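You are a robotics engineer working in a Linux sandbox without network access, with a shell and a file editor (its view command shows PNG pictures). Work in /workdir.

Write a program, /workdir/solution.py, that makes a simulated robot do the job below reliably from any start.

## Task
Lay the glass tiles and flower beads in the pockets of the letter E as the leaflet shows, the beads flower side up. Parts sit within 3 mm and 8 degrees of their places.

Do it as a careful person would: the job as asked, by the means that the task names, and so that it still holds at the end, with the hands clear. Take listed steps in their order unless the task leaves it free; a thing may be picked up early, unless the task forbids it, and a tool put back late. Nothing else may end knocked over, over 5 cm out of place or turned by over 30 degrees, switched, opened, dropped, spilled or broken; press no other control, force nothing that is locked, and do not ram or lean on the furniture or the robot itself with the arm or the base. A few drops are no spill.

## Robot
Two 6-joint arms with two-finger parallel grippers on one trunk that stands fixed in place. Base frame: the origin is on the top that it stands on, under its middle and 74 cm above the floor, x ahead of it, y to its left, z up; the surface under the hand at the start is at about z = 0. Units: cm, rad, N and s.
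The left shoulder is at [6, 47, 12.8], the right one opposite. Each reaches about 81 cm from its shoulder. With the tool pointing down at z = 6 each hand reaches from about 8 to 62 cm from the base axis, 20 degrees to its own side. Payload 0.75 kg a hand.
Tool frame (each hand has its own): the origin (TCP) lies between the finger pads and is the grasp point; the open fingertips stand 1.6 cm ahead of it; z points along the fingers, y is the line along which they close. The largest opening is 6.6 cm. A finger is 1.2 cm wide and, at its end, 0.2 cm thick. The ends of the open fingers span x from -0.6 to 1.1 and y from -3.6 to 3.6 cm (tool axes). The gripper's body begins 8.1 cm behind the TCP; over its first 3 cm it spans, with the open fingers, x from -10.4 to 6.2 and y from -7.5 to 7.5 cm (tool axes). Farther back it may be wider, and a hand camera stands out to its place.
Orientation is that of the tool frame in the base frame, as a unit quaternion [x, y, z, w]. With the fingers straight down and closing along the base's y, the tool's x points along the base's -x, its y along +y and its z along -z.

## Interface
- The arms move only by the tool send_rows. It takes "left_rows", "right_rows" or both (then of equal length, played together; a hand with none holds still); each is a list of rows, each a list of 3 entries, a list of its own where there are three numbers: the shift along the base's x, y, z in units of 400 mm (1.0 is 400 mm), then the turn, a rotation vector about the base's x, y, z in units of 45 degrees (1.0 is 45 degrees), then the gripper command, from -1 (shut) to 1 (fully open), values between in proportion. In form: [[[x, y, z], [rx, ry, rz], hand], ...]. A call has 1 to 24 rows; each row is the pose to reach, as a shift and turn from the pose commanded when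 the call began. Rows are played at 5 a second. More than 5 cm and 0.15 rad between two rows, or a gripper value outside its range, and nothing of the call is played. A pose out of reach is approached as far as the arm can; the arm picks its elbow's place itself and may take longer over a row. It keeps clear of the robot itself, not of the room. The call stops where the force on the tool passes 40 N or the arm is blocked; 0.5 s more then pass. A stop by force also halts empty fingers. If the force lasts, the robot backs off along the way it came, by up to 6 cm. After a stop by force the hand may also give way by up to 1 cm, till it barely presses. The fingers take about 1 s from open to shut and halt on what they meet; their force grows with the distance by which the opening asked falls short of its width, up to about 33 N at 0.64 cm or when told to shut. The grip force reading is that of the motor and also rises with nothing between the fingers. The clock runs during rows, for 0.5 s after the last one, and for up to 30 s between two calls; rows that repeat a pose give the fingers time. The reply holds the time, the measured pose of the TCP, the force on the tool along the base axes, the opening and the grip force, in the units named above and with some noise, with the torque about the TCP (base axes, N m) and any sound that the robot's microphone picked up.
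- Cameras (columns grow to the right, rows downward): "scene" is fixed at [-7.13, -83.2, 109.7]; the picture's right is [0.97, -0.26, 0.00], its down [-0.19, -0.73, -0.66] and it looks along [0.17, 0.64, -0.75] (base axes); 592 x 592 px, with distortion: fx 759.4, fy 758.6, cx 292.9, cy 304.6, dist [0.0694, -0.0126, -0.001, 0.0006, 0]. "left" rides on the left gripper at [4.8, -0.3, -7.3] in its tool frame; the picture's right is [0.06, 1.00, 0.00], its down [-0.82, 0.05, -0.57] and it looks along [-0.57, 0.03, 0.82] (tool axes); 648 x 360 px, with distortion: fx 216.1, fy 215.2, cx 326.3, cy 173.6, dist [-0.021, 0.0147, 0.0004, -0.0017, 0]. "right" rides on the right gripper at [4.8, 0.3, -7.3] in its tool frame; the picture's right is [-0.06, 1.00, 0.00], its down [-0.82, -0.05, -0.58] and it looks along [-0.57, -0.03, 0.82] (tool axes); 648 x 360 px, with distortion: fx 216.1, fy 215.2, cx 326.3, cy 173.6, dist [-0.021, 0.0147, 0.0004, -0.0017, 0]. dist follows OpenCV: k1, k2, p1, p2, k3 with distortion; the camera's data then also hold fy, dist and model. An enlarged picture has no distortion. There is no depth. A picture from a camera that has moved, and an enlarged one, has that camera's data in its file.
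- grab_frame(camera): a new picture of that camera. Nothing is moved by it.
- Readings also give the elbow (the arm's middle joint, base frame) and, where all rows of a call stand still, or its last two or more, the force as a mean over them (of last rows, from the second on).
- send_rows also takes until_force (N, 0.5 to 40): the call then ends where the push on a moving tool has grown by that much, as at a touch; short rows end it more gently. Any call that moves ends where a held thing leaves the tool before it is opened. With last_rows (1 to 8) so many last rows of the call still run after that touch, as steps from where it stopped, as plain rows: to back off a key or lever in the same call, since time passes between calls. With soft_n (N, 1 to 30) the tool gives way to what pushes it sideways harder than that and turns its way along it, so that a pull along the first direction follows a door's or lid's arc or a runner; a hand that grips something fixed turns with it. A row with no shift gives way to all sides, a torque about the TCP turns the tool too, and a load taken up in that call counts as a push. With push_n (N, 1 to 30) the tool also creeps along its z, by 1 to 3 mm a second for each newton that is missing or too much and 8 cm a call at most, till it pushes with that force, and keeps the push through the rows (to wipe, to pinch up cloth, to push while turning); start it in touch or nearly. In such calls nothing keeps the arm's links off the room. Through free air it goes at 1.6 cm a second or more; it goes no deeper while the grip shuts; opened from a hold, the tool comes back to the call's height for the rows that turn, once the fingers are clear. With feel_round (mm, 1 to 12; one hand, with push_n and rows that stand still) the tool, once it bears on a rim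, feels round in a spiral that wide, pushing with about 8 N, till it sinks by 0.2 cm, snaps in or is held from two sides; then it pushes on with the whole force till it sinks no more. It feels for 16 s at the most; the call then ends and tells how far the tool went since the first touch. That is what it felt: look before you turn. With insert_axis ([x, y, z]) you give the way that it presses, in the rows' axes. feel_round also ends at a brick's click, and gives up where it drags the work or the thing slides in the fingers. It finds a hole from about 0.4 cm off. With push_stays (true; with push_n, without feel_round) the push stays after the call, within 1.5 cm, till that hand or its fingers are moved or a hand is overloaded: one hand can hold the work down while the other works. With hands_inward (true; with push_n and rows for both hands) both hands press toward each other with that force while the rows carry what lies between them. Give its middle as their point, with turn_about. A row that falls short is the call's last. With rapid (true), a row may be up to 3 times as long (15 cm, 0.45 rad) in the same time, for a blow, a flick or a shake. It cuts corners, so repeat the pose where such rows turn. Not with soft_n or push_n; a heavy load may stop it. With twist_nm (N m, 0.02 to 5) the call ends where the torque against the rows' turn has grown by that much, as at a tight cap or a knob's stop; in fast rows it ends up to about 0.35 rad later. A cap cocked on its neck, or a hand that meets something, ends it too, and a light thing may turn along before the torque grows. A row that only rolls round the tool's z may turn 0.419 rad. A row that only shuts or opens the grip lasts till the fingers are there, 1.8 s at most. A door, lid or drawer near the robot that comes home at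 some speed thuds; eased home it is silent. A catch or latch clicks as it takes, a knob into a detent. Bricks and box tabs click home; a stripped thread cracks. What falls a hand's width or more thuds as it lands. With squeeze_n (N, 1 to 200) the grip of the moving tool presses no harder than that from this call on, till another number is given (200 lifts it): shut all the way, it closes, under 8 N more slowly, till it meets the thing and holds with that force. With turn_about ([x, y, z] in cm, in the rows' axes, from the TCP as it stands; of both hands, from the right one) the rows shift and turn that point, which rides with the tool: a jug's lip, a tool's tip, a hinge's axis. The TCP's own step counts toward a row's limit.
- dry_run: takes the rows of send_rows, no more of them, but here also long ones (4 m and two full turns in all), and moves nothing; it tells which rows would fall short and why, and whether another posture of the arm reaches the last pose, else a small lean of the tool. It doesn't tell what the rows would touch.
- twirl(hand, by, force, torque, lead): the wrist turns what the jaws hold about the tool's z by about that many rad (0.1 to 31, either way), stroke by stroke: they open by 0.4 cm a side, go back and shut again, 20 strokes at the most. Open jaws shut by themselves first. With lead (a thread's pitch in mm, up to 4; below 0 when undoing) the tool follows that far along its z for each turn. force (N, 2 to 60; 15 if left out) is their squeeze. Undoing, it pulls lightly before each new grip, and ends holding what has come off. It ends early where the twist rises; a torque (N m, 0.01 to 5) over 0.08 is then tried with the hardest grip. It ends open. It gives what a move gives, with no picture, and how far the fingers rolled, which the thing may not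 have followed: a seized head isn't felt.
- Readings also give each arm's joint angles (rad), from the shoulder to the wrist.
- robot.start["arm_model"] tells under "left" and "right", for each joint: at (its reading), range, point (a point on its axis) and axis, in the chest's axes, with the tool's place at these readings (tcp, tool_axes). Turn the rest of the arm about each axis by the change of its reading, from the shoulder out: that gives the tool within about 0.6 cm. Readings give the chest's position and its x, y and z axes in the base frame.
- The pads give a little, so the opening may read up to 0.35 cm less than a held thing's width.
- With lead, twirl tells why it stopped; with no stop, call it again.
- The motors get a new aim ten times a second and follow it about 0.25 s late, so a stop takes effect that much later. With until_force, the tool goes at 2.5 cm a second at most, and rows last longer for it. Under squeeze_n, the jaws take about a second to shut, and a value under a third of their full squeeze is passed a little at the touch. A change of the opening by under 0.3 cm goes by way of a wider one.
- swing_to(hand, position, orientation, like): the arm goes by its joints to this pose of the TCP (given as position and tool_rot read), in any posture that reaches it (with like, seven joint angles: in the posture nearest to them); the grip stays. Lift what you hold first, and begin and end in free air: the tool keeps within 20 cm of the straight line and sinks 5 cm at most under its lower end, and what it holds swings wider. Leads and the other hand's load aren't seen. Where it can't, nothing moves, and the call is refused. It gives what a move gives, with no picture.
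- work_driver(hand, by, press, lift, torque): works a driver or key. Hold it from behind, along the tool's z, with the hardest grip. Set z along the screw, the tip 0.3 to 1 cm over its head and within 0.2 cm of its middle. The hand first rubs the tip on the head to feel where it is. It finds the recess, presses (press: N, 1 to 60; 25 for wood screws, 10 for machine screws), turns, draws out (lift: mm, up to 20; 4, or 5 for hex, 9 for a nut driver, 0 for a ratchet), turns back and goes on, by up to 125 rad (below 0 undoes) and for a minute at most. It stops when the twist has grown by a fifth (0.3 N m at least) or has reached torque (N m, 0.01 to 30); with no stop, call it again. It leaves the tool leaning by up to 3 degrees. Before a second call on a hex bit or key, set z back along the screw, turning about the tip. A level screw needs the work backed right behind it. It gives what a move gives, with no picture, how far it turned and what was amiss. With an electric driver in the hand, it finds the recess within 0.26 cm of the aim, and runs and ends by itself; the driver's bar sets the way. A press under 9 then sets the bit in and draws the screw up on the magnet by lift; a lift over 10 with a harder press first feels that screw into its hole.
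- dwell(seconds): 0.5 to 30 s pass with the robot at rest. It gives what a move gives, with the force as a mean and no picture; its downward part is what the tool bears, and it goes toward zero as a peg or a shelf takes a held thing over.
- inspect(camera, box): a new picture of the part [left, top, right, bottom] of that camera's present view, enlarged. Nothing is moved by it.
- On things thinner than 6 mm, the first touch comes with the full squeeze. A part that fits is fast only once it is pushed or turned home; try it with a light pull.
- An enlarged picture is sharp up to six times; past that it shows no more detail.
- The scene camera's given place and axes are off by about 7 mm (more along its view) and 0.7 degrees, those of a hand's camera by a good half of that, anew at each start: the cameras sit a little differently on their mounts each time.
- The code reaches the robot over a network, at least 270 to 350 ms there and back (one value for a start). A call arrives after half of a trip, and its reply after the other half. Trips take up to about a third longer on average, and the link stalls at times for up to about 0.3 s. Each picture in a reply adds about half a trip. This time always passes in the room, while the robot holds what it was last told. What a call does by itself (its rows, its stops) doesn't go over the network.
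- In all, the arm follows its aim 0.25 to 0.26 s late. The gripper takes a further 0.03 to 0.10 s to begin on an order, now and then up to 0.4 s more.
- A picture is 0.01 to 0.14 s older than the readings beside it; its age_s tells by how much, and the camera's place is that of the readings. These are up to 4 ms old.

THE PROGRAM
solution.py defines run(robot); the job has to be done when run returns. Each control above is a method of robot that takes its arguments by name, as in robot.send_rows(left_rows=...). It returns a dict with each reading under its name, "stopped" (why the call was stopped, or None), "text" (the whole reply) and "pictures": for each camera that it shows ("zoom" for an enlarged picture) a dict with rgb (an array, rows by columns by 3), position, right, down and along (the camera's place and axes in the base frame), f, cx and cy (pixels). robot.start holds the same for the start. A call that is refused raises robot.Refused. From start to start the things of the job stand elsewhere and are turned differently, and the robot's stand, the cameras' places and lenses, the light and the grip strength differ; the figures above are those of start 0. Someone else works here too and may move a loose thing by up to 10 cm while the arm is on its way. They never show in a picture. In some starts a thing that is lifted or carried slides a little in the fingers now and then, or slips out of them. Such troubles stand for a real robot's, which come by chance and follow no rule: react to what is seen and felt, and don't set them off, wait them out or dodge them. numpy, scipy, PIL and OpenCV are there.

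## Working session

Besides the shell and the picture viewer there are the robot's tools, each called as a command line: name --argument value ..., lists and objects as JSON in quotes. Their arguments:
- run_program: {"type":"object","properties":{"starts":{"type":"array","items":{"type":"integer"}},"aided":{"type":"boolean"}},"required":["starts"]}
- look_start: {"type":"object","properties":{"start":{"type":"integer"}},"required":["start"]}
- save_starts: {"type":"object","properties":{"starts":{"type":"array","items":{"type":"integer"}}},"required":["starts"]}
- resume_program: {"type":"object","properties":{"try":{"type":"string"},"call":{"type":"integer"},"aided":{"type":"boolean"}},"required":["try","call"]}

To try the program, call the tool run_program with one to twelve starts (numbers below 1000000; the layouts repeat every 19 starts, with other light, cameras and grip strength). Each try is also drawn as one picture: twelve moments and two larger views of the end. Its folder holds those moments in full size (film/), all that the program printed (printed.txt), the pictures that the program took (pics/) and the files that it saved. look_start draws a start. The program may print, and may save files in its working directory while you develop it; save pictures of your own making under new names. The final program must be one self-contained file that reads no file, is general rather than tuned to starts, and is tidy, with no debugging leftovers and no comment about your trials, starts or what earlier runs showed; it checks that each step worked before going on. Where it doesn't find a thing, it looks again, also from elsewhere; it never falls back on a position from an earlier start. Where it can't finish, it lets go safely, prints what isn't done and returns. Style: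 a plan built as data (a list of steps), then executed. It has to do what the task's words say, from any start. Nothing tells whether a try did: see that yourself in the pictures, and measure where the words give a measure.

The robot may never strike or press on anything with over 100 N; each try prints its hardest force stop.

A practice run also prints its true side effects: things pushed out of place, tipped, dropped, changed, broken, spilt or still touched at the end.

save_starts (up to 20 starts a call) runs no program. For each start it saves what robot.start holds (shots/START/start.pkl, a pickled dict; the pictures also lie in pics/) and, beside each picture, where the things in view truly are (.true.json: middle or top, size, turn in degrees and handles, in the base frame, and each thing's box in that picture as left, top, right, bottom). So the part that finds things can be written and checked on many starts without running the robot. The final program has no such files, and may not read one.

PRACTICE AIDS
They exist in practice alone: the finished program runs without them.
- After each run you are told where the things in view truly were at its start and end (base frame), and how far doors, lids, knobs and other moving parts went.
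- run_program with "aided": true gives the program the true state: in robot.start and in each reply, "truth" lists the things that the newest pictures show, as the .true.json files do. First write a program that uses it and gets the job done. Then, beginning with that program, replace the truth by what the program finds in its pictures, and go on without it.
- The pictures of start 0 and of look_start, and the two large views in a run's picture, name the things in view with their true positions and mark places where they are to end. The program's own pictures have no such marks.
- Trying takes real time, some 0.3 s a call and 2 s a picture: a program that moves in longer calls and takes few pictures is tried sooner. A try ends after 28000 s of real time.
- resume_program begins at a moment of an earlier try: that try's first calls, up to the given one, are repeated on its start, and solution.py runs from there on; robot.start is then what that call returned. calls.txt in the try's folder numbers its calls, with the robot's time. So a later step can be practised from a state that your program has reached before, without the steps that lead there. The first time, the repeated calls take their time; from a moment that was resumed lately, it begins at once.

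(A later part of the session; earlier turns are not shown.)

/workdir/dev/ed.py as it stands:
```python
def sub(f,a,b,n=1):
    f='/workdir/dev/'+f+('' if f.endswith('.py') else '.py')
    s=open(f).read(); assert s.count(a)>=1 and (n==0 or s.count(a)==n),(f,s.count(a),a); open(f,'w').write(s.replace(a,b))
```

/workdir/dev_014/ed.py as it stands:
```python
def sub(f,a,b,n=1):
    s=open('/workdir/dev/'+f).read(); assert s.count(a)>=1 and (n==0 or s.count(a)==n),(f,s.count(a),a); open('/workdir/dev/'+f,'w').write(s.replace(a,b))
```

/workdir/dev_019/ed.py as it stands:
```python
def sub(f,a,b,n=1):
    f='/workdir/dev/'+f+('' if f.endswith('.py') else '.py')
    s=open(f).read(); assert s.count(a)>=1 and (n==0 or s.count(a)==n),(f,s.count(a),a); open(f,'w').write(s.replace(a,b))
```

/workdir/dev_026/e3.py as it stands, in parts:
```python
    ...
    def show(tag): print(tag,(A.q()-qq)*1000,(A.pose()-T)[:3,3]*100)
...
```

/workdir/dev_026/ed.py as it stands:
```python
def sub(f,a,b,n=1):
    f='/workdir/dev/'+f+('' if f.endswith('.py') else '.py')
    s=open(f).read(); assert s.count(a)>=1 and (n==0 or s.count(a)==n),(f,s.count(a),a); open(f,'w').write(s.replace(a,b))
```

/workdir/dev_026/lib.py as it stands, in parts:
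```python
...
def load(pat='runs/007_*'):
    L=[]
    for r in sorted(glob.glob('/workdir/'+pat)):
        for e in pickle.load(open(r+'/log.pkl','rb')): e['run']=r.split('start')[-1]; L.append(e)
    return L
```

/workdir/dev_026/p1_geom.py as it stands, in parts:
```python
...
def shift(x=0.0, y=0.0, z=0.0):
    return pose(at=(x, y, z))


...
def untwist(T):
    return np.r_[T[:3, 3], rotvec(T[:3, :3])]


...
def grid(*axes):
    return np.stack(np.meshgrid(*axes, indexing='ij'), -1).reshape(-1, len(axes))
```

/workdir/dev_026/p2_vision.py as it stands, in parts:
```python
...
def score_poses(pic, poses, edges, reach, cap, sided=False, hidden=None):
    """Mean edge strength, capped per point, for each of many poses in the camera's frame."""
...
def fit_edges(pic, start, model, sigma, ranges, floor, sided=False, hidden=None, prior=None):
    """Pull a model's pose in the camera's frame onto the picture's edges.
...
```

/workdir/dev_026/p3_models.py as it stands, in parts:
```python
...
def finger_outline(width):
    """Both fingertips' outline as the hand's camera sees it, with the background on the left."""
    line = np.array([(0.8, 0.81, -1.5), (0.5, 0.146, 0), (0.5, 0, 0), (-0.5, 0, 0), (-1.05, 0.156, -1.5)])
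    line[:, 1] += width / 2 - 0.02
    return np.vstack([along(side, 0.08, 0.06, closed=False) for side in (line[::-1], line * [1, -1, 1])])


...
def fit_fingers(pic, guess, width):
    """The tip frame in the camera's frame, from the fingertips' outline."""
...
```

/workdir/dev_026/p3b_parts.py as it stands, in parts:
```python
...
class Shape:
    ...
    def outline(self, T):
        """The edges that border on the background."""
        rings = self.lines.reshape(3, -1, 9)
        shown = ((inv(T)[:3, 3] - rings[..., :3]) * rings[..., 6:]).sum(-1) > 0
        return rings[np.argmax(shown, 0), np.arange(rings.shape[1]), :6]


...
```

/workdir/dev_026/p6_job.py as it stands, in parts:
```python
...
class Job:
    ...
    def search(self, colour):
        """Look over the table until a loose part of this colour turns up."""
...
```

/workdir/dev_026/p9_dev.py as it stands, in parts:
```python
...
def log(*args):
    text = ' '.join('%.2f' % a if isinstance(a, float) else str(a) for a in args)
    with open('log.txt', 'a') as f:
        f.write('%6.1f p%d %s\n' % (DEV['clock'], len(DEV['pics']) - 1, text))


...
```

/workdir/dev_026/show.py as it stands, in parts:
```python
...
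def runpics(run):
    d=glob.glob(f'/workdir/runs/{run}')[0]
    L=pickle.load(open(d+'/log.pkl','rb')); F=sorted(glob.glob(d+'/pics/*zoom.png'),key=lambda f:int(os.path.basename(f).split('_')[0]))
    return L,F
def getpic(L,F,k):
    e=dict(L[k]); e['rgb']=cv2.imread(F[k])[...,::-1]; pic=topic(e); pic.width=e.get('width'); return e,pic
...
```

```bash
cd /workdir && cat dev/p2_vision.py dev/p3_models.py; cat dev/show.py
```

```text
# ------------------------------------------------------------------ pictures and edge fitting

class Picture:
    """An undistorted picture with the pose of its camera."""

    def __init__(self, data):
        self.rgb = np.ascontiguousarray(data['rgb'])
        self.f, self.centre = data['f'], np.array([data['cx'], data['cy']])
        axes = np.array([data['right'], data['down'], data['along']]).T
        self.pose = pose(Rotation.from_matrix(axes).as_matrix(), data['position'])
        self.soft = cv2.GaussianBlur(self.rgb.astype(np.float32) + 15, (0, 0), 0.8)
        self.log, self.fingers = np.log(self.soft), []

    def pixels(self, points):
        """Pixels of points that are given in the camera's frame."""
        return points[..., :2] / np.maximum(points[..., 2:], 0.5) * self.f + self.centre

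    def grounded(self, T, z):
        """A pose in the camera's frame, moved along the line of sight to a known height and levelled."""
        sight = self.pose[:3, :3] @ T[:3, 3]
        return flat(*self.pose[:3, 3] + sight * (z - self.pose[2, 3]) / sight[2], yaw_of(self.pose @ T))

    def inside(self, uv, border=3):
        high, wide = self.rgb.shape[:2]
        return ((uv >= border) & (uv < [wide - border, high - border])).all(-1)

    def mask(self, bodies, grow=0):
        """Pixels covered by convex bodies, each given by its corners in the camera's frame."""
        mask = np.zeros(self.rgb.shape[:2], np.uint8)
        for corners in bodies:
            ahead, behind = corners[corners[:, 2] > 1], corners[corners[:, 2] <= 1]
            cuts = [a + (b - a) * (a[2] - 1) / (a[2] - b[2]) for a, b in product(ahead, behind)]
            if len(ahead):
                cv2.fillConvexPoly(mask, cv2.convexHull(np.round(self.pixels(np.vstack([ahead] + cuts))).astype(np.int32)), 1)
        return cv2.dilate(mask, np.ones((2 * grow + 1,) * 2, np.uint8))


def sample(image, uv):
    """Values of an image at an array of pixels."""
    rows = np.asarray(uv, np.float32).reshape(-1, 2)
    padded = np.resize(rows, (len(rows) // 512 + 1, 512, 2))
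    values = cv2.remap(image, padded, None, cv2.INTER_LINEAR, borderMode=cv2.BORDER_REPLICATE)
    return values.reshape(-1, *image.shape[2:])[:len(rows)].reshape(*uv.shape[:-1], *image.shape[2:])


def along(corners, step, margin, closed=True):
    """Points on a polyline as rows of position and direction."""
    corners = np.asarray(corners, float)
    rows = []
    for a, b in zip(corners, np.roll(corners, -1, 0) if closed else corners[1:]):
        length = norm(b - a)
        count = max(int(length / step), 1)
        spots = np.linspace(margin, length - margin, count) if count > 1 else [length / 2]
        rows += [np.r_[a + (b - a) * s / length, (b - a) / length] for s in spots]
    return np.array(rows)


def project_edges(pic, poses, edges):
    """Camera-frame points, pixels and picture normals of edge points, for one pose or many."""
    turn = np.swapaxes(poses[..., :3, :3], -1, -2)
    points = edges[:, :3] @ turn + poses[..., None, :3, 3]
    uv = pic.pixels(points)
    step = pic.pixels(points + 0.01 * edges[:, 3:] @ turn) - uv
    normal = step[..., ::-1] * [-1, 1] / (norm(step, axis=-1, keepdims=True) + 1e-9)
    return points, uv, normal


def contrast(before, after, sided):
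    """Strength of an edge. A sided one must be brighter on its left; any other only has to differ."""
    step = before - after
    return 0.7 * step[..., 2] + 0.3 * step[..., 1] if sided else np.sqrt((step ** 2).mean(-1))


def nearby(T, spans, steps):
    """Poses round T, shifted along its x and y, raised along the line of sight and turned."""
    offsets = grid(*[np.arange(-int(span / step), int(span / step) + 1) * step for span, step in zip(spans, steps)])
    sight = inv(T)[:3, 3]
    poses = np.tile(np.eye(4), (len(offsets), 1, 1))
    poses[:, :3, :3] = Rotation.from_euler('z', offsets[:, 3:]).as_matrix()
    poses[:, :3, 3] = offsets[:, :3] * [1, 1, 0] + offsets[:, 2:3] * sight / max(sight[2], 1)
    return T @ poses, offsets


def score_poses(pic, poses, edges, reach, cap, sided=False, hidden=None):
    """Mean edge strength, capped per point, for each of many poses in the camera's frame."""
    image = cv2.GaussianBlur(pic.log, (0, 0), 0.5 * reach)
    scores = []
    for first in range(0, len(poses), 2000):
        _, uv, normal = project_edges(pic, poses[first:first + 2000], edges)
        strength = contrast(sample(image, uv - reach * normal), sample(image, uv + reach * normal), sided)
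        seen = pic.inside(uv) if hidden is None else pic.inside(uv) & (sample(hidden, uv) == 0)
        scores.append(np.where(seen, np.tanh(strength / cap), 0.2).mean(1))
    return np.concatenate(scores)


Fit = namedtuple('Fit', 'pose found share score')


def fit_edges(pic, start, model, sigma, ranges, floor, sided=False, hidden=None, prior=None):
    """Pull a model's pose in the camera's frame onto the picture's edges.

    model(pose) gives the edge points that face the camera. sigma says how far each of the six
    freedoms, in the axes of the prior pose, is expected to stray from that pose.
    """
    T, prior = start, start if prior is None else prior
    stiffness = np.diag(1 / np.square(sigma))
    for reach in ranges:
        points, uv, normal = project_edges(pic, T, model(T))
        seen = pic.inside(uv) & (points[:, 2] > 1)
        if hidden is not None:
            seen &= sample(hidden, uv) == 0
        if seen.sum() < 8:
            return Fit(T, 0, 0.0, 0.0)
        points, uv, normal = points[seen], uv[seen], normal[seen]
        steps = np.arange(-reach - 1.5, reach + 1.6, 0.5)
        profile = sample(pic.soft, uv[:, None] + steps[:, None] * normal[:, None])
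        profile /= profile.mean(1, keepdims=True)
        strength, steps = contrast(profile[:, :-4], profile[:, 4:], sided), steps[3:-3]
        low, mid, high = strength[:, :-2], strength[:, 1:-1], strength[:, 2:]
        peaks = np.where((mid >= low) & (mid >= high) & (mid > floor), np.tanh(mid / (4 * floor)) + 0.2 * mid, 0)
        best = np.arange(len(uv)), np.argmax(peaks * np.exp(-(steps / reach) ** 2), 1)
        bend = np.minimum(low[best] + high[best] - 2 * mid[best], -1e-6)
        offset = steps[best[1]] + np.clip(0.25 * (low[best] - high[best]) / bend, -0.25, 0.25)
        found = peaks[best] > 0
        pull = pic.f / points[:, 2:] * np.c_[normal, -(normal * points[:, :2]).sum(1) / points[:, 2]]
        J = np.c_[pull @ prior[:3, :3], np.cross(points - T[:3, 3], pull) @ prior[:3, :3]]
        away, move = untwist(inv(prior) @ T), np.zeros(6)
        for width in (0.6, 0.4, 0.3, 0.25, 0.25):
            weight = found / (1 + ((offset - J @ move) / (width * reach)) ** 2) ** 2 / (0.4 * reach) ** 2
            information = J.T @ (J * weight[:, None]) + stiffness
            move = np.linalg.solve(information, J.T @ (weight * offset) - stiffness @ away)
        local = inv(prior) @ T
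        T = prior @ pose(twist(move)[:3, :3] @ local[:3, :3], local[:3, 3] + move[:3])
    miss = np.where(found, np.abs(offset - J @ move), np.inf)
    return Fit(T, int((miss < 1).sum()), np.mean(miss < 1), np.mean(np.exp(-miss ** 2) * np.tanh(mid[best] / (3 * floor))))


# ------------------------------------------------------------------ the letter

SQUARE = np.array([(-1, -1, 0), (1, -1, 0), (1, 1, 0), (-1, 1, 0)], float)
POCKETS = [(row, col) for row in range(7) for col in range(4) if col == 0 or row % 3 == 0]
LETTER_TOP, POCKET_HALF, POCKET_DEPTH = 2.5, 1.2, 0.45
OUTLINE = np.array([(-6.6, -11.1, 0), (6.6, -11.1, 0), (6.6, -6.9, 0), (-2.4, -6.9, 0), (-2.4, -2.1, 0),
                    (6.6, -2.1, 0), (6.6, 2.1, 0), (-2.4, 2.1, 0), (-2.4, 6.9, 0), (6.6, 6.9, 0),
                    (6.6, 11.1, 0), (-6.6, 11.1, 0)])


def pocket_at(pocket):
    """The middle of a pocket's rim in the letter's frame, whose origin is the middle of its top."""
    return np.array([-4.5 + 3 * pocket[1], 9.0 - 3 * pocket[0], 0])


def seat_in_letter(pocket):
    return shift(*pocket_at(pocket) - [0, 0, POCKET_DEPTH])


LETTER_BARS = [np.array([(x, y, z) for x in xs for y in ys for z in (-LETTER_TOP, 0)])
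               for xs, ys in (((-6.6, -2.4), (-11.1, 11.1)), ((-6.6, 6.6), (-11.1, -6.9)),
                              ((-6.6, 6.6), (-2.1, 2.1)), ((-6.6, 6.6), (6.9, 11.1)))]
OUTER_EDGES = along(OUTLINE, 0.3, 0.2)
LETTER_EDGES = np.vstack([OUTER_EDGES] + [along(pocket_at(p) + POCKET_HALF * SQUARE[::-1], 0.3, 0.25) for p in POCKETS])


def letter_edges(T, filled):
    """The crisp edges: rims whose wall is turned away, and both borders of the pale band on the outer walls."""
    camera = inv(T)[:3, 3]
    view = camera - LETTER_EDGES[:, :3]
    facing = (view * np.cross(LETTER_EDGES[:, 3:], [0, 0, 1])).sum(1) / norm(view, axis=1)
    band = OUTER_EDGES[facing[:len(OUTER_EDGES)] > 0.2]
    edges = np.vstack([LETTER_EDGES[facing < 0], band[::2] - [0, 0, 0.55, 0, 0, 0], band[1::2]])
    for pocket in filled:
        for z in (0.1, 0.45, 0.8):
            sight = edges[:, :3] + (camera - edges[:, :3]) * (z - edges[:, 2:3]) / (camera[2] - edges[:, 2:3])
            edges = edges[np.abs(sight - pocket_at(pocket))[:, :2].max(1) > POCKET_HALF + 0.1]
    return edges


def looked_at(letter):
    """The point of the letter that lies about in the middle of the picture."""
    aim = inv(letter) @ shift(0, -0.2 * letter[2, 3], letter[2, 3])
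    return shift(*np.clip(aim[:2, 3], [-6, -10], [6, 10]))


def fit_letter(pic, guess, doubt, hidden, filled=()):
    """The letter's pose in the camera's frame, looked for within doubt cm of a guess."""
    pivot = looked_at(guess)
    per_cm = pic.f / norm((guess @ pivot)[:3, 3])
    step, careful = max(0.2, doubt / 10), doubt > 0.7
    poses = nearby(guess @ pivot, (doubt, doubt, 0, 0.11 * careful), (step, step, 1, 0.05))[0] @ inv(pivot)
    edges = letter_edges(guess, filled)
    scores = score_poses(pic, poses, edges[::2], max(1.5, 0.8 * step * per_cm), 0.4, True, hidden)
    sigma = [2, 2, 1, 0.08, 0.08, 0.1] if careful else [0.15, 0.15, 0.03, 0.008, 0.008, 0.03]
    ranges = [max(least, r * per_cm) for least, r in ((3, 0.4), (3, 0.25), (3, 0.15), (3, 0.08), (2, 0), (2, 0))]
    model = partial(letter_edges, filled=filled)
    fits = [fit_edges(pic, guess, model, sigma, ranges[first:], 0.1, True, hidden) for first in (2, 0)]
    for _ in range(4 if careful else 1):
        start = poses[np.argmax(scores)]
        scores[norm(poses[:, :3, 3] - start[:3, 3], axis=1) < 0.6] = -1
        fits.append(fit_edges(pic, start, model, sigma, ranges, 0.1, True, hidden))
    best = max(fits, key=lambda fit: fit.found * fit.share * max(0.85, 1 - 0.3 * norm(((fit.pose - guess) @ pivot)[:3, 3])))
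    return best if careful else fit_edges(pic, best.pose, model, [0.1, 0.1, 0.3, 0.015, 0.015, 0.03], ranges[2:], 0.1, True, hidden)


def seek_letter(pic, guess, doubt, hidden, filled=()):
    """As fit_letter, but also at other heights and tilts, for a camera whose own pose is in doubt."""
    pivot, fits = looked_at(guess), []
    for roll, pitch, height in sorted(grid(*3 * [(0, 1, -1)]), key=norm):
        start = guess @ pivot @ twist([0, 0, 0.8 * height, 0.055 * roll, 0.055 * pitch, 0]) @ inv(pivot)
        fits.append(fit_letter(pic, start, doubt, hidden, filled))
        if fits[-1].share > 0.85:
            break
    return max(fits, key=lambda fit: fit.found * fit.share)


# ------------------------------------------------------------------ the leaflet
# It leans back on a prop. Its frame lies in the middle of its front edge, with x to its back.

LEAFLET_HALF, LEAFLET_DEEP, LEAFLET_HIGH, LEAFLET_RUN = 21.0, 19.3, 26.4, 15.25
LEAFLET = np.array([(0, 1, 0), (0, -1, 0), (LEAFLET_RUN, -1, LEAFLET_HIGH), (LEAFLET_RUN, 1, LEAFLET_HIGH),
                    (LEAFLET_DEEP, 1, 0), (LEAFLET_DEEP, -1, 0)]) * [1, LEAFLET_HALF, 1]


def fit_leaflet(pic, guess, doubt, hidden):
    """The leaflet's pose in the camera's frame, looked for within doubt cm of a guess."""
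    edges, per_cm = along(LEAFLET[:4], 0.7, 0.5), pic.f / norm(guess[:3, 3])
    poses = nearby(guess, (doubt, doubt, 0, doubt / 50), (1.2, 1.5, 1, 0.05))[0]
    scores, fits = score_poses(pic, poses, edges[::3], per_cm, 0.6, True, hidden), []
    ranges = [max(least, r * per_cm) for least, r in ((4, 1.8), (3, 1.0), (3, 0.5), (2, 0), (2, 0))]
    for _ in range(5):
        start = poses[np.argmax(scores)]
        scores[norm(poses[:, :3, 3] - start[:3, 3], axis=1) < 2.5] = -1
        fits.append(fit_edges(pic, start, lambda T: edges, [3, 3, 0.2, 0.01, 0.01, 0.1], ranges, 0.1, True, hidden))
    return max(fits, key=lambda fit: fit.found * fit.share)


# ------------------------------------------------------------------ the fingers
# The tip frame has the tool's axes and lies in the middle between the two fingertips.

TIP = shift(0.45, 0, 1.55)


def finger_outline(width):
    """Both fingertips' outline as the hand's camera sees it, with the background on the left."""
    line = np.array([(0.8, 0.81, -1.5), (0.5, 0.146, 0), (0.5, 0, 0), (-0.5, 0, 0), (-1.05, 0.156, -1.5)])
    line[:, 1] += width / 2 - 0.02
    return np.vstack([along(side, 0.08, 0.06, closed=False) for side in (line[::-1], line * [1, -1, 1])])


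def finger_bodies(width):
    """Corners of the two fingers and their roots."""
    blade = [(x, y, 0) for x in (-0.5, 0.5) for y in (0, 0.15)] + [(x, y, -4.5) for x in (-2.15, 1.4) for y in (0.47, 2.2)]
    root = [(x, y, -4.4) for x in (-2.2, 1.0) for y in (0.5, 4.6)] + [(x, y, -6.2) for x in (-2.5, 1.4) for y in (0.5, 5)]
    return [(np.array(body) + [0, width / 2, 0]) * [1, side, 1] for body in (blade, root) for side in (1, -1)]


def fit_fingers(pic, guess, width):
    """The tip frame in the camera's frame, from the fingertips' outline."""
    edges = finger_outline(width)
    spots = np.arange(-1.2, 1.21, 0.12)
    poses = np.array([shift(*g) @ guess for g in grid(spots, spots, spots[::2])])
    start = poses[np.argmax(score_poses(pic, poses, edges[::3], 0.012 * pic.f, 0.5, True))]
    return fit_edges(pic, start, lambda T: edges, [1, 1, 1, .004, .004, .006], (12, 8, 5, 3, 2), 0.08, True)

# usage: show.py RUN cols scale idx...   (overlay of the program's knowledge when the picture was taken)
import os
os.environ['PARTS']='p0_head p1_geom p2_vision p3_models p3b_parts p4_arm p5_table'
exec(open('/workdir/dev/lib.py').read())
def log(*a): pass
def runpics(run):
    d=glob.glob(f'/workdir/runs/{run}')[0]
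    L=pickle.load(open(d+'/log.pkl','rb')); F=sorted(glob.glob(d+'/pics/*zoom.png'),key=lambda f:int(os.path.basename(f).split('_')[0]))
    return L,F
def getpic(L,F,k):
    e=dict(L[k]); e['rgb']=cv2.imread(F[k])[...,::-1]; pic=topic(e); pic.width=e.get('width'); return e,pic
if __name__=='__main__':
    L,F=runpics(sys.argv[1]); ims=[]
    for k in sys.argv[4:]:
        raw=k.endswith('r'); k=int(k.rstrip('r'))
        e,pic=getpic(L,F,k); im=pic.rgb[...,::-1].copy()
        if not raw:
            if e['letter'] is not None:
                T=inv(pic.pose)@e['letter']; draw(pic,T,letter_edges(T,e['filled']),im)
            for c,P,m in e['loose']:
                T=inv(pic.pose)@P; draw(pic,T,shape_of(c).outline(T),im,(0,255,255) if m else (255,255,0),8)
        cv2.putText(im,'%d t%.0f'%(k,e['clock']),(3,16),0,0.6,(0,0,255),2); ims.append(im)
    mont(ims,'/workdir/pics/v.png',int(sys.argv[2]),float(sys.argv[3]))
```

```bash
cd /workdir && python3 dev/show.py 030_start70017 3 0.7 2 3 4 5 6 7 8 9 11; cat dev/lib.py; cat dev/t_mount.py | head -40; grep -h "fingers" runs/0[12]*/log.txt runs/030*/log.txt | awk '$4>0.85' | sed 's/.*\[//; s/\]//' | python3 -c "
import sys,numpy as np
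A=np.array([[float(x) for x in l.split()] for l in sys.stdin if len(l.split())==6])
np.set_printoptions(precision=2,suppress=True)
u=np.array([-4.35,0,8.85])/9.87; v=np.array([8.85,0,4.35])/9.87
B=np.c_[A[:,:3]@v,A[:,1],A[:,:3]@u]
print(len(A),B.mean(0),B.std(0),B.min(0),B.max(0)); print(np.percentile(B,[1,5,25,75,95,99],axis=0))"
```

```text
import pickle,sys,time,glob,os
PARTS=os.environ.get('PARTS','p0_head p1_geom p2_vision p3_models').split()
for p in PARTS: exec(compile(open(f'/workdir/dev/{p}.py').read(),f'/workdir/dev/{p}.py','exec'))
sys.path.insert(0,'/workdir')
from mont import mont
np.set_printoptions(precision=2,suppress=True,linewidth=200)
def draw(pic,T,edges,im=None,col=(255,0,255),r=10):
    im=pic.rgb[...,::-1].copy() if im is None else im
    P=carry(T,edges[:,:3])
    for u in pic.pixels(P[P[:,2]>1]):
        if abs(u).max()<2000: cv2.circle(im,(int(u[0]*16),int(u[1]*16)),r,col,-1,cv2.LINE_AA,4)
    return im
def topic(e):
    T=e['pose']
    pic=Picture(dict(rgb=e['rgb'],f=e['f'],cx=e['centre'][0],cy=e['centre'][1],right=T[:3,0],down=T[:3,1],along=T[:3,2],position=T[:3,3]))
    if 'tic' in e:
        pic.fingers=[carry(e['tic'],b) for b in finger_bodies(e['width'])]; pic.tip=e['tip']; pic.tool=e['tool']
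    return pic
def load(pat='runs/007_*'):
    L=[]
    for r in sorted(glob.glob('/workdir/'+pat)):
        for e in pickle.load(open(r+'/log.pkl','rb')): e['run']=r.split('start')[-1]; L.append(e)
    return L
exec(open('/workdir/dev/show.py').read().split("if __name__")[0])
np.set_printoptions(precision=3)
for f in sorted(glob.glob('shots/*/start.pkl'),key=lambda f:int(re.sub(r'\D','',f)) if (re:=__import__('re')) else 0):
    s=pickle.load(open(f,'rb')); out=[]
    for side in ('left','right'):
        m=s['arm_model'][side]; chest=np.array(s['chest position'])
        t1=pose(Rotation.from_matrix(np.transpose(m['tool_axes'])).as_matrix(), chest + m['tcp'])
        t2=pose(Rotation.from_quat(s[side+'_tool_rot']).as_matrix(), s[side+'_position'])
        cam=Picture(s['pictures'][side]).pose
        out+=[*((inv(t1)@cam)[:3,3]*10).round(1),'|',*(untwist(inv(t1)@t2)*[10,10,10,1000,1000,1000]).round(1),'||']
    print(f.split('/')[1],chest,np.array(s['chest axes'])[0],*out)
503 [-0.82  0.24  1.34] [2.56 2.76 5.14] [ -6.27  -7.67 -17.86] [ 6.62  6.15 13.43]
[[ -5.12  -6.06 -10.36]
 [ -4.6   -5.04  -5.81]
 [ -2.92  -1.52  -1.94]
 [  0.5    2.17   4.34]
 [  4.72   4.75  10.28]
 [  6.39   5.64  12.97]]
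```

View /workdir/pics/v.png

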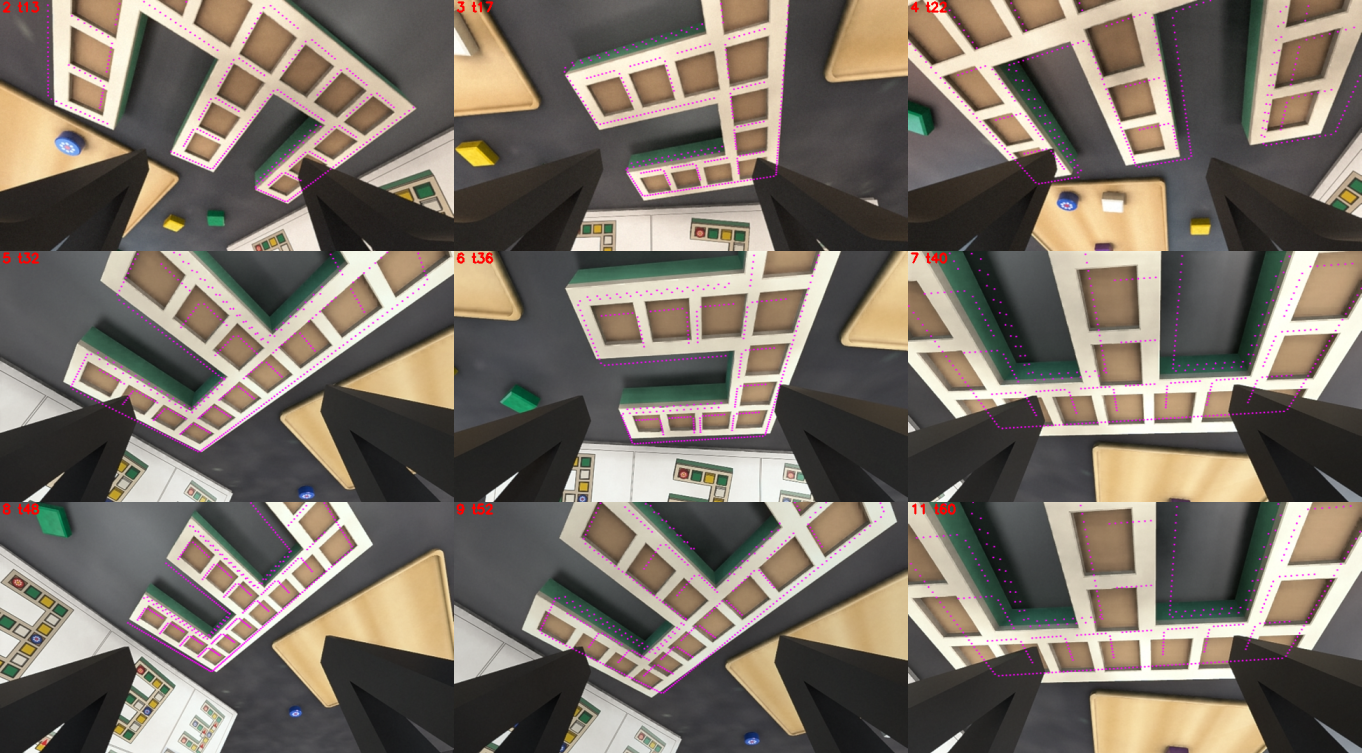

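```bash
cd /workdir && grep -v "dry\|  step" runs/030_start70015/log.txt | cut -c1-170 | sed -n 1,42p; echo ...; awk '$1>255 && $1<330' runs/030_start70015/log.txt | grep -v "dry" | cut -c1-190; python3 -c "
import pickle,numpy as np
P=pickle.load(open('runs/030_start70015/log.pkl','rb'))
print([ (k,*P[k]['letter'][:2,3].round(1).tolist()) for k in list(range(2,16))+list(range(16,len(P),12))])"
```

```text
   0.0 p-1 ===== find the letter and the leaflet
   6.9 p1 find letter 530 1.00 [364.89  64.56  25.     0.     0.    92.05]
   6.9 p1 leaflet 171 1.00 [518.16  31.71   0.     0.     0.     1.97]
   6.9 p1 ===== calibrate the left hand
  12.5 p1    went left [51.61 -0.92 11.   -0.01  0.  ] 13 [5.04 0.47 3.18]
  12.5 p2   fingers 0.96 [-0.73 -1.63  0.63  0.03 -0.03  0.06]
  12.5 p2   letter 392 0.96 [-4.79 22.53  1.97  2.06  1.65  2.15]
  15.9 p2    went left [50.62 -0.95  9.    0.78  0.  ] 6 [-3.13 -3.24  5.81]
  15.9 p3   fingers 0.84 [-0.7  -1.64  0.57  0.06  0.01  0.03]
  15.9 p3   letter 306 1.00 [ 0.28 -1.9   1.52  1.95  1.57  0.14]
  20.5 p3    went left [51.38 -0.98  7.   -0.78  0.  ] 12 [-1.26 -1.45 -6.91]
  20.5 p4   fingers 0.98 [-0.72 -1.66  0.48  0.   -0.01  0.02]
  20.5 p4   letter 345 0.99 [3.44 2.06 0.76 2.19 1.44 0.02]
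  20.5 p4 calibrate 1 [35.39  6.86  1.64] [ -0.     2.71   1.2  -43.73  -1.27  -4.6 ] 1.75
  20.5 p4 ===== calibrate the right hand
  25.5 p4    went left [25.  0. 24.  0.  0.] 14 [ -3.68   6.04 -11.12]
  30.3 p4    went right [58.71  1.07 11.    0.    0.38] 17 [3.76 3.88 5.79]
  30.3 p5   fingers 0.88 [ 4.86  1.63 -8.36 -0.16  0.01  0.34]
  30.3 p5   letter 341 1.00 [-11.01  14.73   6.66   2.96  -1.95  -4.16]
  33.7 p5    went right [58.94  1.1   9.   -0.81  0.38] 6 [-3.    2.11 -7.73]
  33.7 p6   fingers 0.99 [ 4.88  1.57 -8.29 -0.18  0.    0.31]
  33.7 p6   letter 334 1.00 [ 1.73  6.84  3.26  2.6  -2.21  0.6 ]
  38.3 p6    went right [60.21  1.09  7.    0.8   0.38] 12 [ 1.48 -0.44 -8.54]
  38.3 p7   fingers 0.75 [ 4.88  1.68 -8.19 -0.15  0.06  0.38]
  38.3 p7   letter 265 0.99 [ -8.61 -10.89   8.04   2.73  -1.    -0.63]
  38.3 p7 calibrate 1 [35.44  5.66  1.61] [  0.    -0.05  -0.74 -42.04   6.38 -36.13] 1.68
  38.3 p7 ===== match the two hands
  44.2 p7    went right [25.  0. 24.  0.  0.] 18 [ -4.23  -3.94 -14.09]
  48.4 p7    went left [52.09 -0.95  9.   -0.    0.  ] 14 [ 4.15 -3.68  3.49]
  48.4 p8   letter 400 0.99 [-13.78 -15.    -0.    -0.04  -0.08   1.83]
  48.4 p8   again [-26.23 -14.29   0.     0.     0.     0.27]
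  50.6 p8    went left [53.67 -0.94 11.   -0.    0.  ] 1 [-1.93 -0.81 -4.55]
  50.6 p9   fingers 0.93 [-0.72 -1.64  0.55  0.04  0.02  0.07]
  50.6 p9   letter 447 0.97 [-0.45  0.14 -0.2  -0.04 -0.08 -0.  ]
  54.1 p9    went left [53.62 -0.92  9.    0.78  0.  ] 6 [ 1.77 -0.4   6.35]
  54.1 p10   fingers 0.83 [-0.69 -1.66  0.56  0.07  0.    0.01]
  54.1 p10   letter 311 1.00 [ 0.07 -0.02 -0.29 -0.03 -0.07 -0.1 ]
  58.6 p10    went left [54.05 -0.96  7.   -0.78  0.  ] 12 [ -1.48  -0.68 -15.51]
  58.6 p11   fingers 0.97 [-0.72 -1.67  0.5  -0.01 -0.04  0.02]
  58.6 p11   letter 367 0.98 [ 0.21 -0.64 -0.06 -0.04 -0.01  0.01]
  58.6 p11 calibrate 1 [36.97  4.27  1.65] [ -0.     2.42   1.04 -42.42  -1.19   5.82] 1.70
  63.5 p11    went left [25.  0. 24.  0.  0.] 14 [ -5.14   4.53 -14.18]
...
 258.0 p60    went left [63.48 -0.88  5.5  -0.    0.38] 33 [-1.03 -1.56  1.68]
 258.0 p61   letter 57 0.97 [0.59 1.44 0.31 0.25 0.16 0.46]
 258.0 p61 SEATED? green 0.73 0.16 green 0.79 [-1.02 -0.09 -0.19  0.14 -0.02 -0.01] 0.19
 258.0 p61 ===== lay the green tile of row 7, column 3
 258.0 p61 choose (6, 2) green [[1.3]]
 263.1 p61    went left [60.32 -1.57  8.   -0.    0.26] 13 [-0.66 -0.69  5.57]
 263.1 p62   part green green [0.83 0.74 0.42 0.37] [-0.78 -0.35  2.19 -0.04  0.07  1.71] at [  5.59 -14.3    0.22] 0.22
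 263.1 p62   outlined 0.83 1.00
 266.1 p62    went left [61.29 -1.58  3.29  0.04  0.21] 3 [-3.97  1.36 -8.58]
 266.1 p62 pick left green [  5.59 -14.3    0.22] [61.29 -1.58  0.89  0.04  0.21] 1.05 3.70  
 266.1 p63   part green green [0.84 0.76] [ 0.19 -0.    0.22 -0.06  0.17 -0.05] at [  5.59 -14.31   0.24] 0.18
 266.1 p63   outlined 0.84 1.00
 268.2 p63    step [ 0.17 -2.98 10.99] turn 
 269.5 p63    step [ 0.17  0.21 -1.78]  
 270.8 p63    step [-0.07 -1.05  1.71]  
 272.0 p63    step [-0.08 -0.62  1.2 ]  
 272.0 p64   part green green [0.98 0.92] [ 0.19  0.05 -0.42 -0.21 -0.18  0.  ] at [  5.59 -14.33   0.2 ] 0.09
 272.0 p64   outlined 0.98 1.00
 272.0 p64   grip miss [ 0.03  0.81 -0.78]
 274.4 p64   shut 0.00 [-0.38 -0.   -5.98  0.   11.28  0.  ]
 275.8 p64    step [-0.15  3.4  -4.59]  
 275.8 p64 TROUBLE the part is not in the fingers 
 278.4 p64    step [0.11 2.53 0.4 ]  
 285.9 p64    went left [25.  0. 24.  0.  0.] 25 [-2.49  1.08 -1.4 ]
 290.1 p64    went right [32.94  1.58 10.    0.    0.  ] 13 [-0.15  2.18 -2.99]
 294.0 p65    went right [32.25  1.59  6.5   1.19  0.26] 9 [-0.3  -0.78 -2.84]
 299.6 p66    went right [32.06  1.56  6.5  -1.19  0.26] 18 [-1.34  0.83 -2.4 ]
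 299.6 p67 NOTE examine green [  5.8 -15.    2.5] 0.76 [  6.01 -14.85   0.53] [1.2  0.67] True
 306.9 p67    went right [25.  0. 24.  0.  0.] 13 [ 1.28 -2.99  1.67]
 314.4 p67    went left [61.84 -1.57  3.05  0.01  0.38] 26 [ -2.45   0.87 -11.45]
 314.4 p67 pick left green [  6.02 -14.86  -0.07] [61.84 -1.57  0.65  0.01  0.38] 0.75 3.70  
 314.4 p68   part green green [0.98 0.85] [-4.92 -2.44  3.08 -0.56  0.31  0.31] at [  5.76 -14.36   0.23] 0.25
 314.4 p68   outlined 0.98 1.00
 316.5 p68    step [-1.33 -0.83  1.39] turn 
 317.7 p68    step [-0.74 -1.09 -1.45]  
 319.0 p68    step [ 0.29 -1.68  2.07]  
 319.0 p69   part green green [1.   0.96] [-0.57  0.06 -0.18 -0.73  0.23 -0.24] at [  5.77 -14.31   0.21] 0.16
 319.0 p69   outlined 1.00 1.00
 319.0 p69   grip miss [-0.42  1.14 -1.88]
 320.8 p69    step [0.26 0.16 0.47]  
 320.8 p70   part green green [1.   0.95] [ 0.19  0.11  0.17 -0.07  0.   -0.01] at [  5.78 -14.33   0.23] 0.08
 320.8 p70   outlined 1.00 1.00
 320.8 p70   grip miss [-0.39  0.04 -0.64]
 322.7 p70   shut 2.08 [-2.31 -0.   -6.07  0.   21.18  0.  ]
 324.3 p70    step [-0.44  2.75 -4.14]  
 324.3 p71   held 2.08 0.98 0.91 [ 0.22  0.05 -0.77 -0.34 -0.25  0.14]
 324.3 p71   grip height [-2.38  0.05 -6.87 -0.31 20.93  0.2 ]
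 324.3 p71 set down [10.  6.  0.] [41.16 -1.47  0.73 -0.03  0.37] 0.00
[(2, 36.5, 6.5), (3, 34.3, 5.9), (4, 34.5, 5.9), (5, 35.4, 6.9), (6, 34.2, 6.0), (7, 33.7, 6.3), (8, 35.4, 5.7), (9, 37.0, 4.3), (10, 37.0, 4.3), (11, 37.0, 4.3), (12, 37.0, 4.3), (13, 37.0, 3.0), (14, 37.0, 3.0), (15, 37.1, 3.1), (16, 36.1, 3.6), (28, 36.0, 3.6), (40, 36.1, 3.7), (52, 36.3, 3.6), (64, 36.0, 3.3), (76, 36.0, 3.3), (88, 36.3, 3.4), (100, 36.2, 3.6), (112, 36.1, 3.5), (124, 36.1, 3.3), (136, 36.2, 3.6), (148, 36.4, 3.7), (160, 36.4, 4.0), (172, 36.4, 3.5), (184, 36.1, 3.8), (196, 36.2, 3.7)]
```

```bash
cd /workdir && python3 dev/show.py 030_start70015 2 1.0 63 64 69 70; grep -n " 27[2-6]\.[0-9] s" runs/030_start70015/calls.txt; grep -h "shut" runs/0[23]*/log.txt | awk '{print $4}' | sort -n | uniq -c | head -20
```

```text
191:191 272.0 s send_rows
192:192 272.4 s inspect
193:193 274.4 s send_rows
194:194 275.8 s send_rows
      1 0.00
      2 1.87
      2 1.90
      3 1.91
      6 1.92
      7 1.93
     27 1.94
     34 1.95
     31 1.96
     51 1.97
     40 1.98
     14 1.99
     17 2.00
      2 2.01
      1 2.03
     86 2.07
    210 2.08
    292 2.09
     61 2.10
     76 2.11
```

View /workdir/pics/v.png

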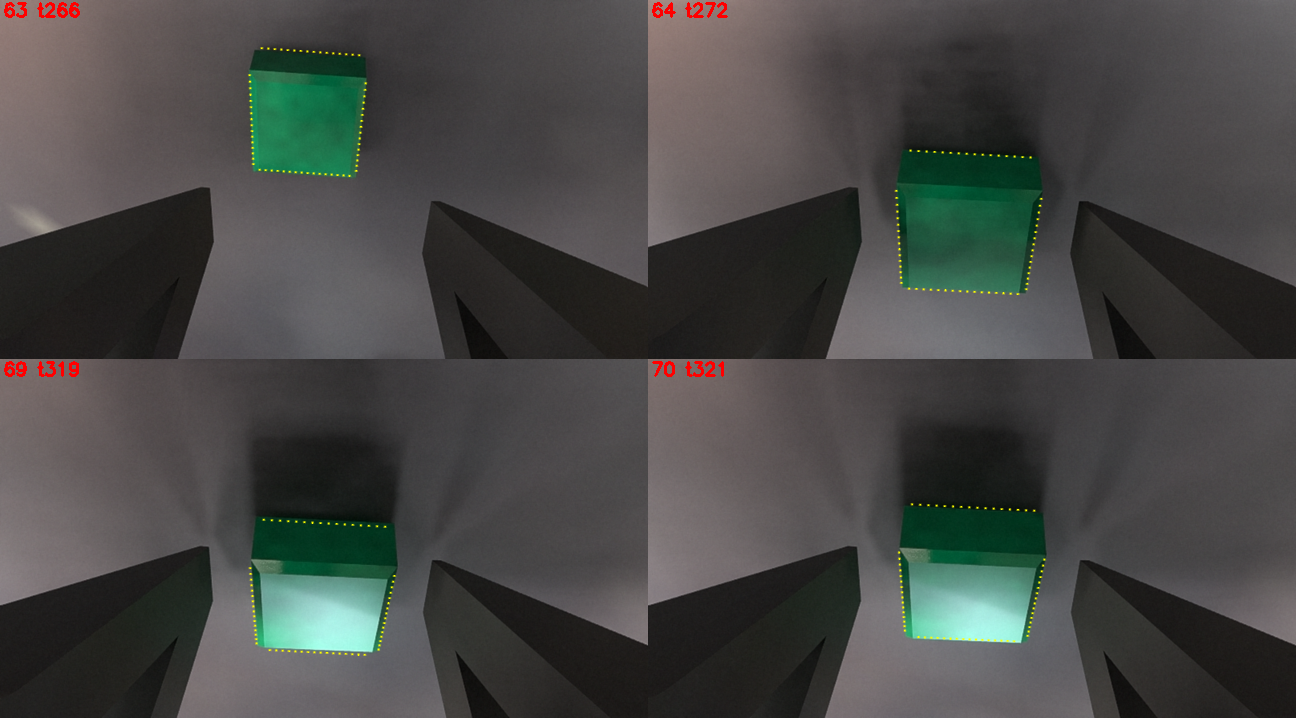

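```bash
cd /workdir && cat > /tmp/e.py <<'EOF'
exec(open('dev/ed.py').read())
sub('p3_models','''    """The tip frame in the camera's frame, from the fingertips' outline."""
    edges = finger_outline(width)
    spots = np.arange(-1.2, 1.21, 0.12)
    poses = np.array([shift(*g) @ guess for g in grid(spots, spots, spots[::2])])
    start = poses[np.argmax(score_poses(pic, poses, edges[::3], 0.012 * pic.f, 0.5, True))]
    return fit_edges(pic, start, lambda T: edges, [1, 1, 1, .004, .004, .006], (12, 8, 5, 3, 2), 0.08, True)''',
'''    """The tip frame in the camera's frame, from the fingertips' outline. It is most in doubt along the line of sight."""
    edges, spots, sight = finger_outline(width), np.linspace(-1.44, 1.44, 25), guess[:3, 3] / norm(guess[:3, 3])
    poses = np.array([shift(*far * sight + [x, y, 0]) @ guess for x, y, far in grid(spots, spots, 2 * spots)])
    scores = score_poses(pic, poses, edges[::3], 0.012 * pic.f, 0.5, True)
    fits = [fit_edges(pic, start, lambda T: edges, [1, 1, 1, .004, .004, .006], (12, 8, 5, 3, 2), 0.08, True)
            for start in best_apart(poses, scores, 3, 0.4)]
    return max(fits, key=lambda fit: fit.share)''')
sub('p3_models','''    scores, fits = score_poses(pic, poses, edges[::3], per_cm, 0.6, True, hidden), []
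    ranges = [max(least, r * per_cm) for least, r in ((4, 1.8), (3, 1.0), (3, 0.5), (2, 0), (2, 0))]
    for _ in range(5):
        start = poses[np.argmax(scores)]
        scores[norm(poses[:, :3, 3] - start[:3, 3], axis=1) < 2.5] = -1
        fits.append(fit_edges(pic, start, lambda T: edges, [3, 3, 0.2, 0.01, 0.01, 0.1], ranges, 0.1, True, hidden))
''','''    scores = score_poses(pic, poses, edges[::3], per_cm, 0.6, True, hidden)
    ranges = [max(least, r * per_cm) for least, r in ((4, 1.8), (3, 1.0), (3, 0.5), (2, 0), (2, 0))]
    fits = [fit_edges(pic, start, lambda T: edges, [3, 3, 0.2, 0.01, 0.01, 0.1], ranges, 0.1, True, hidden)
            for start in best_apart(poses, scores, 5, 2.5)]
''')
sub('p3_models','''    for _ in range(4 if careful else 1):
        start = poses[np.argmax(scores)]
        scores[norm(poses[:, :3, 3] - start[:3, 3], axis=1) < 0.6] = -1
        fits.append(fit_edges(pic, start, model, sigma, ranges, 0.1, True, hidden))
''','''    for start in best_apart(poses, scores, 4 if careful else 1, 0.6):
        fits.append(fit_edges(pic, start, model, sigma, ranges, 0.1, True, hidden))
''')
sub('p2_vision','''Fit = namedtuple(''','''def best_apart(poses, scores, count, spacing):
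    """The best poses that lie some way from each other."""
    for _ in range(count):
        best = poses[np.argmax(scores)]
        scores = np.where(norm(poses[:, :3, 3] - best[:3, 3], axis=1) < spacing, -1, scores)
        yield best


Fit = namedtuple(''')
EOF
python3 /tmp/e.py; grep -n "argmax(scores)" dev/p*.py
cat > dev/t_fing.py <<'EOF'
exec(open('/workdir/dev/show.py').read().split("if __name__")[0])
import re
from multiprocessing import Pool
def one(d):
    L,F=runpics(d.split('/')[-1]); out=[]; lines=open(d+'/log.txt').read().splitlines()
    ks=[(int(re.search(r' p(\d+) ',l)[1]),float(l.split()[3])) for l in lines if ' fingers ' in l and 'TROUBLE' not in l]
    usual={}
    for k,old in ks:
        e,pic=getpic(L,F,k); u=usual.setdefault(e['side'],e['tic'])
        fin=[x for x in L if x.get('side')==e['side']][-1]['tic']
        t=time.process_time(); fit=fit_fingers(pic,u,e['width']); t=time.process_time()-t
        out.append((d.split('/')[-1],k,old,fit.share,norm((inv(fin)@fit.pose)[:3,3])*10,t,untwist(inv(u)@fit.pose)[:3]*10))
    return out
D=[d for r in ('019','020','023','024','026','029','030') for d in sorted(glob.glob(f'/workdir/runs/{r}*'))]
R=[o for r in Pool(4).map(one,D) for o in r]
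A=np.array([r[2:6] for r in R]); print(len(A),'old<0.7',(A[:,0]<0.7).sum(),'new<0.7',(A[:,1]<0.7).sum(),'time',A[:,3].mean())
for r in R:
    if r[3]<0.75 or r[4]>0.6: print(r[0],r[1],np.array(r[2:5]),r[6])
EOF
nproc; python3 dev/t_fing.py
```

```text
dev/p2_vision.py:100:        best = poses[np.argmax(scores)]
dev/p3b_parts.py:126:        best = np.argmax(scores)
dev/p3b_parts.py:153:        starts.append((scores.max() - 0.1 * abs(swing), swung @ slides[np.argmax(scores)]))
dev/p3b_parts.py:200:                starts.append((scores.max() - 0.03 * tilt, places[np.argmax(scores)] @ attitude))
2
433 old<0.7 31 new<0.7 16 time 0.2547862893348731
019_start11 4 [0.47 0.68 0.09] [-2.62 -0.24  6.39]
019_start11 6 [0.7  0.7  0.16] [-2.96  3.26  2.39]
019_start32 3 [0.74 0.74 0.04] [ 8.16  0.2  -1.5 ]
019_start33 6 [0.44 0.45 0.67] [ 0.97 -1.25 -1.75]
020_start19 7 [0.61 0.6  4.26] [2.47 2.01 2.23]
020_start26 4 [ 0.72  0.72 21.1 ] [  4.13  -4.92 -11.6 ]
023_start34 2 [0.66 0.66 0.09] [ 3.44 -5.56  7.51]
023_start51 4 [ 0.72  0.72 20.87] [  3.69   2.09 -13.38]
024_start1014 3 [0.74 0.74 0.04] [ 0.77 -3.12 -0.13]
024_start1014 4 [0.75 0.75 0.09] [ 0.75 -3.22 -0.09]
024_start2004 4 [ 0.72  0.72 20.44] [  1.68   2.3  -13.59]
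024_start3012 2 [0.63 0.63 0.09] [ 2.26  0.32 -2.16]
024_start3012 3 [0.43 0.61 0.15] [ 2.21  0.3  -2.2 ]
024_start4021 3 [0.75 0.75 0.08] [ 1.52 -1.04 -5.02]
026_start3012 2 [0.65 0.65 0.07] [ 2.25  0.32 -2.16]
026_start3012 3 [0.61 0.63 0.12] [ 2.21  0.3  -2.19]
026_start3012 7 [0.74 0.74 0.04] [ 0.65  4.   -1.91]
029_start70001 4 [ 0.45  0.7  20.88] [  3.61   4.56 -12.21]
029_start70003 3 [0.74 0.74 0.02] [ 1.35 -0.21  4.97]
029_start70003 4 [ 0.56  0.74 21.08] [  7.54  -0.48 -15.18]
029_start70005 4 [ 0.59  0.69 19.85] [  4.91   2.6  -24.63]
029_start70007 4 [0.64 0.64 0.07] [-4.09  1.33  9.44]
029_start70009 4 [ 0.7   0.7  21.13] [ 1.95 -0.25 -7.91]
029_start70011 4 [ 0.64  0.64 12.9 ] [  5.4    3.07 -10.23]
029_start70012 4 [0.72 0.72 0.11] [-5.35  3.37 -0.08]
030_start234568 3 [0.74 0.74 0.02] [ 1.6  -0.76  3.99]
030_start234568 4 [ 0.64  0.64 12.54] [ 5.25  2.41 -7.58]
030_start456790 4 [0.49 0.66 0.03] [-2.58 -1.68  0.36]
030_start567901 14 [0.75 0.75 0.04] [-0.5   2.13 -0.21]
030_start70017 2 [0.9  0.9  5.38] [-4.98 -1.72 -1.06]
030_start70017 3 [0.99 0.99 5.37] [-5.01 -1.68 -0.94]
030_start70017 4 [0.99 0.99 5.39] [-5.   -1.75 -1.01]
030_start70017 5 [ 0.36  0.92 17.9 ] [  6.84   0.26 -16.54]
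030_start70017 6 [ 0.66  0.93 17.86] [  6.83   0.25 -16.5 ]
030_start70017 7 [ 0.7   0.98 17.86] [  6.83   0.26 -16.5 ]
030_start70017 9 [ 0.97  0.97 17.91] [  6.85   0.26 -16.54]
030_start70017 10 [ 0.65  0.92 17.86] [  6.83   0.25 -16.5 ]
030_start70017 11 [ 0.55  0.98 17.87] [  6.84   0.26 -16.51]
030_start70017 13 [ 0.34  0.95 17.9 ] [  6.83   0.26 -16.54]
030_start70017 14 [ 0.42  0.9  17.78] [  6.82   0.23 -16.42]
030_start70017 15 [ 0.51  0.92 17.87] [  6.84   0.25 -16.5 ]
030_start70017 17 [ 0.98  0.98 17.91] [  6.85   0.26 -16.55]
030_start70017 18 [ 0.44  0.92 17.85] [  6.83   0.25 -16.49]
030_start70017 19 [ 0.44  0.92 17.86] [  6.84   0.25 -16.5 ]
030_start70017 21 [ 0.95  0.95 17.91] [  6.85   0.26 -16.54]
030_start70017 22 [ 0.44  0.92 17.79] [  6.82   0.24 -16.43]
030_start70017 23 [ 0.68  0.98 17.87] [  6.84   0.26 -16.5 ]
030_start70017 25 [ 0.96  0.96 17.92] [  6.85   0.25 -16.55]
030_start70017 26 [ 0.42  0.93 17.84] [  6.82   0.26 -16.48]
030_start70017 27 [ 0.53  0.97 17.86] [  6.84   0.25 -16.49]
030_start70019 4 [0.74 0.74 0.03] [-8.75 -1.59  9.69]
```

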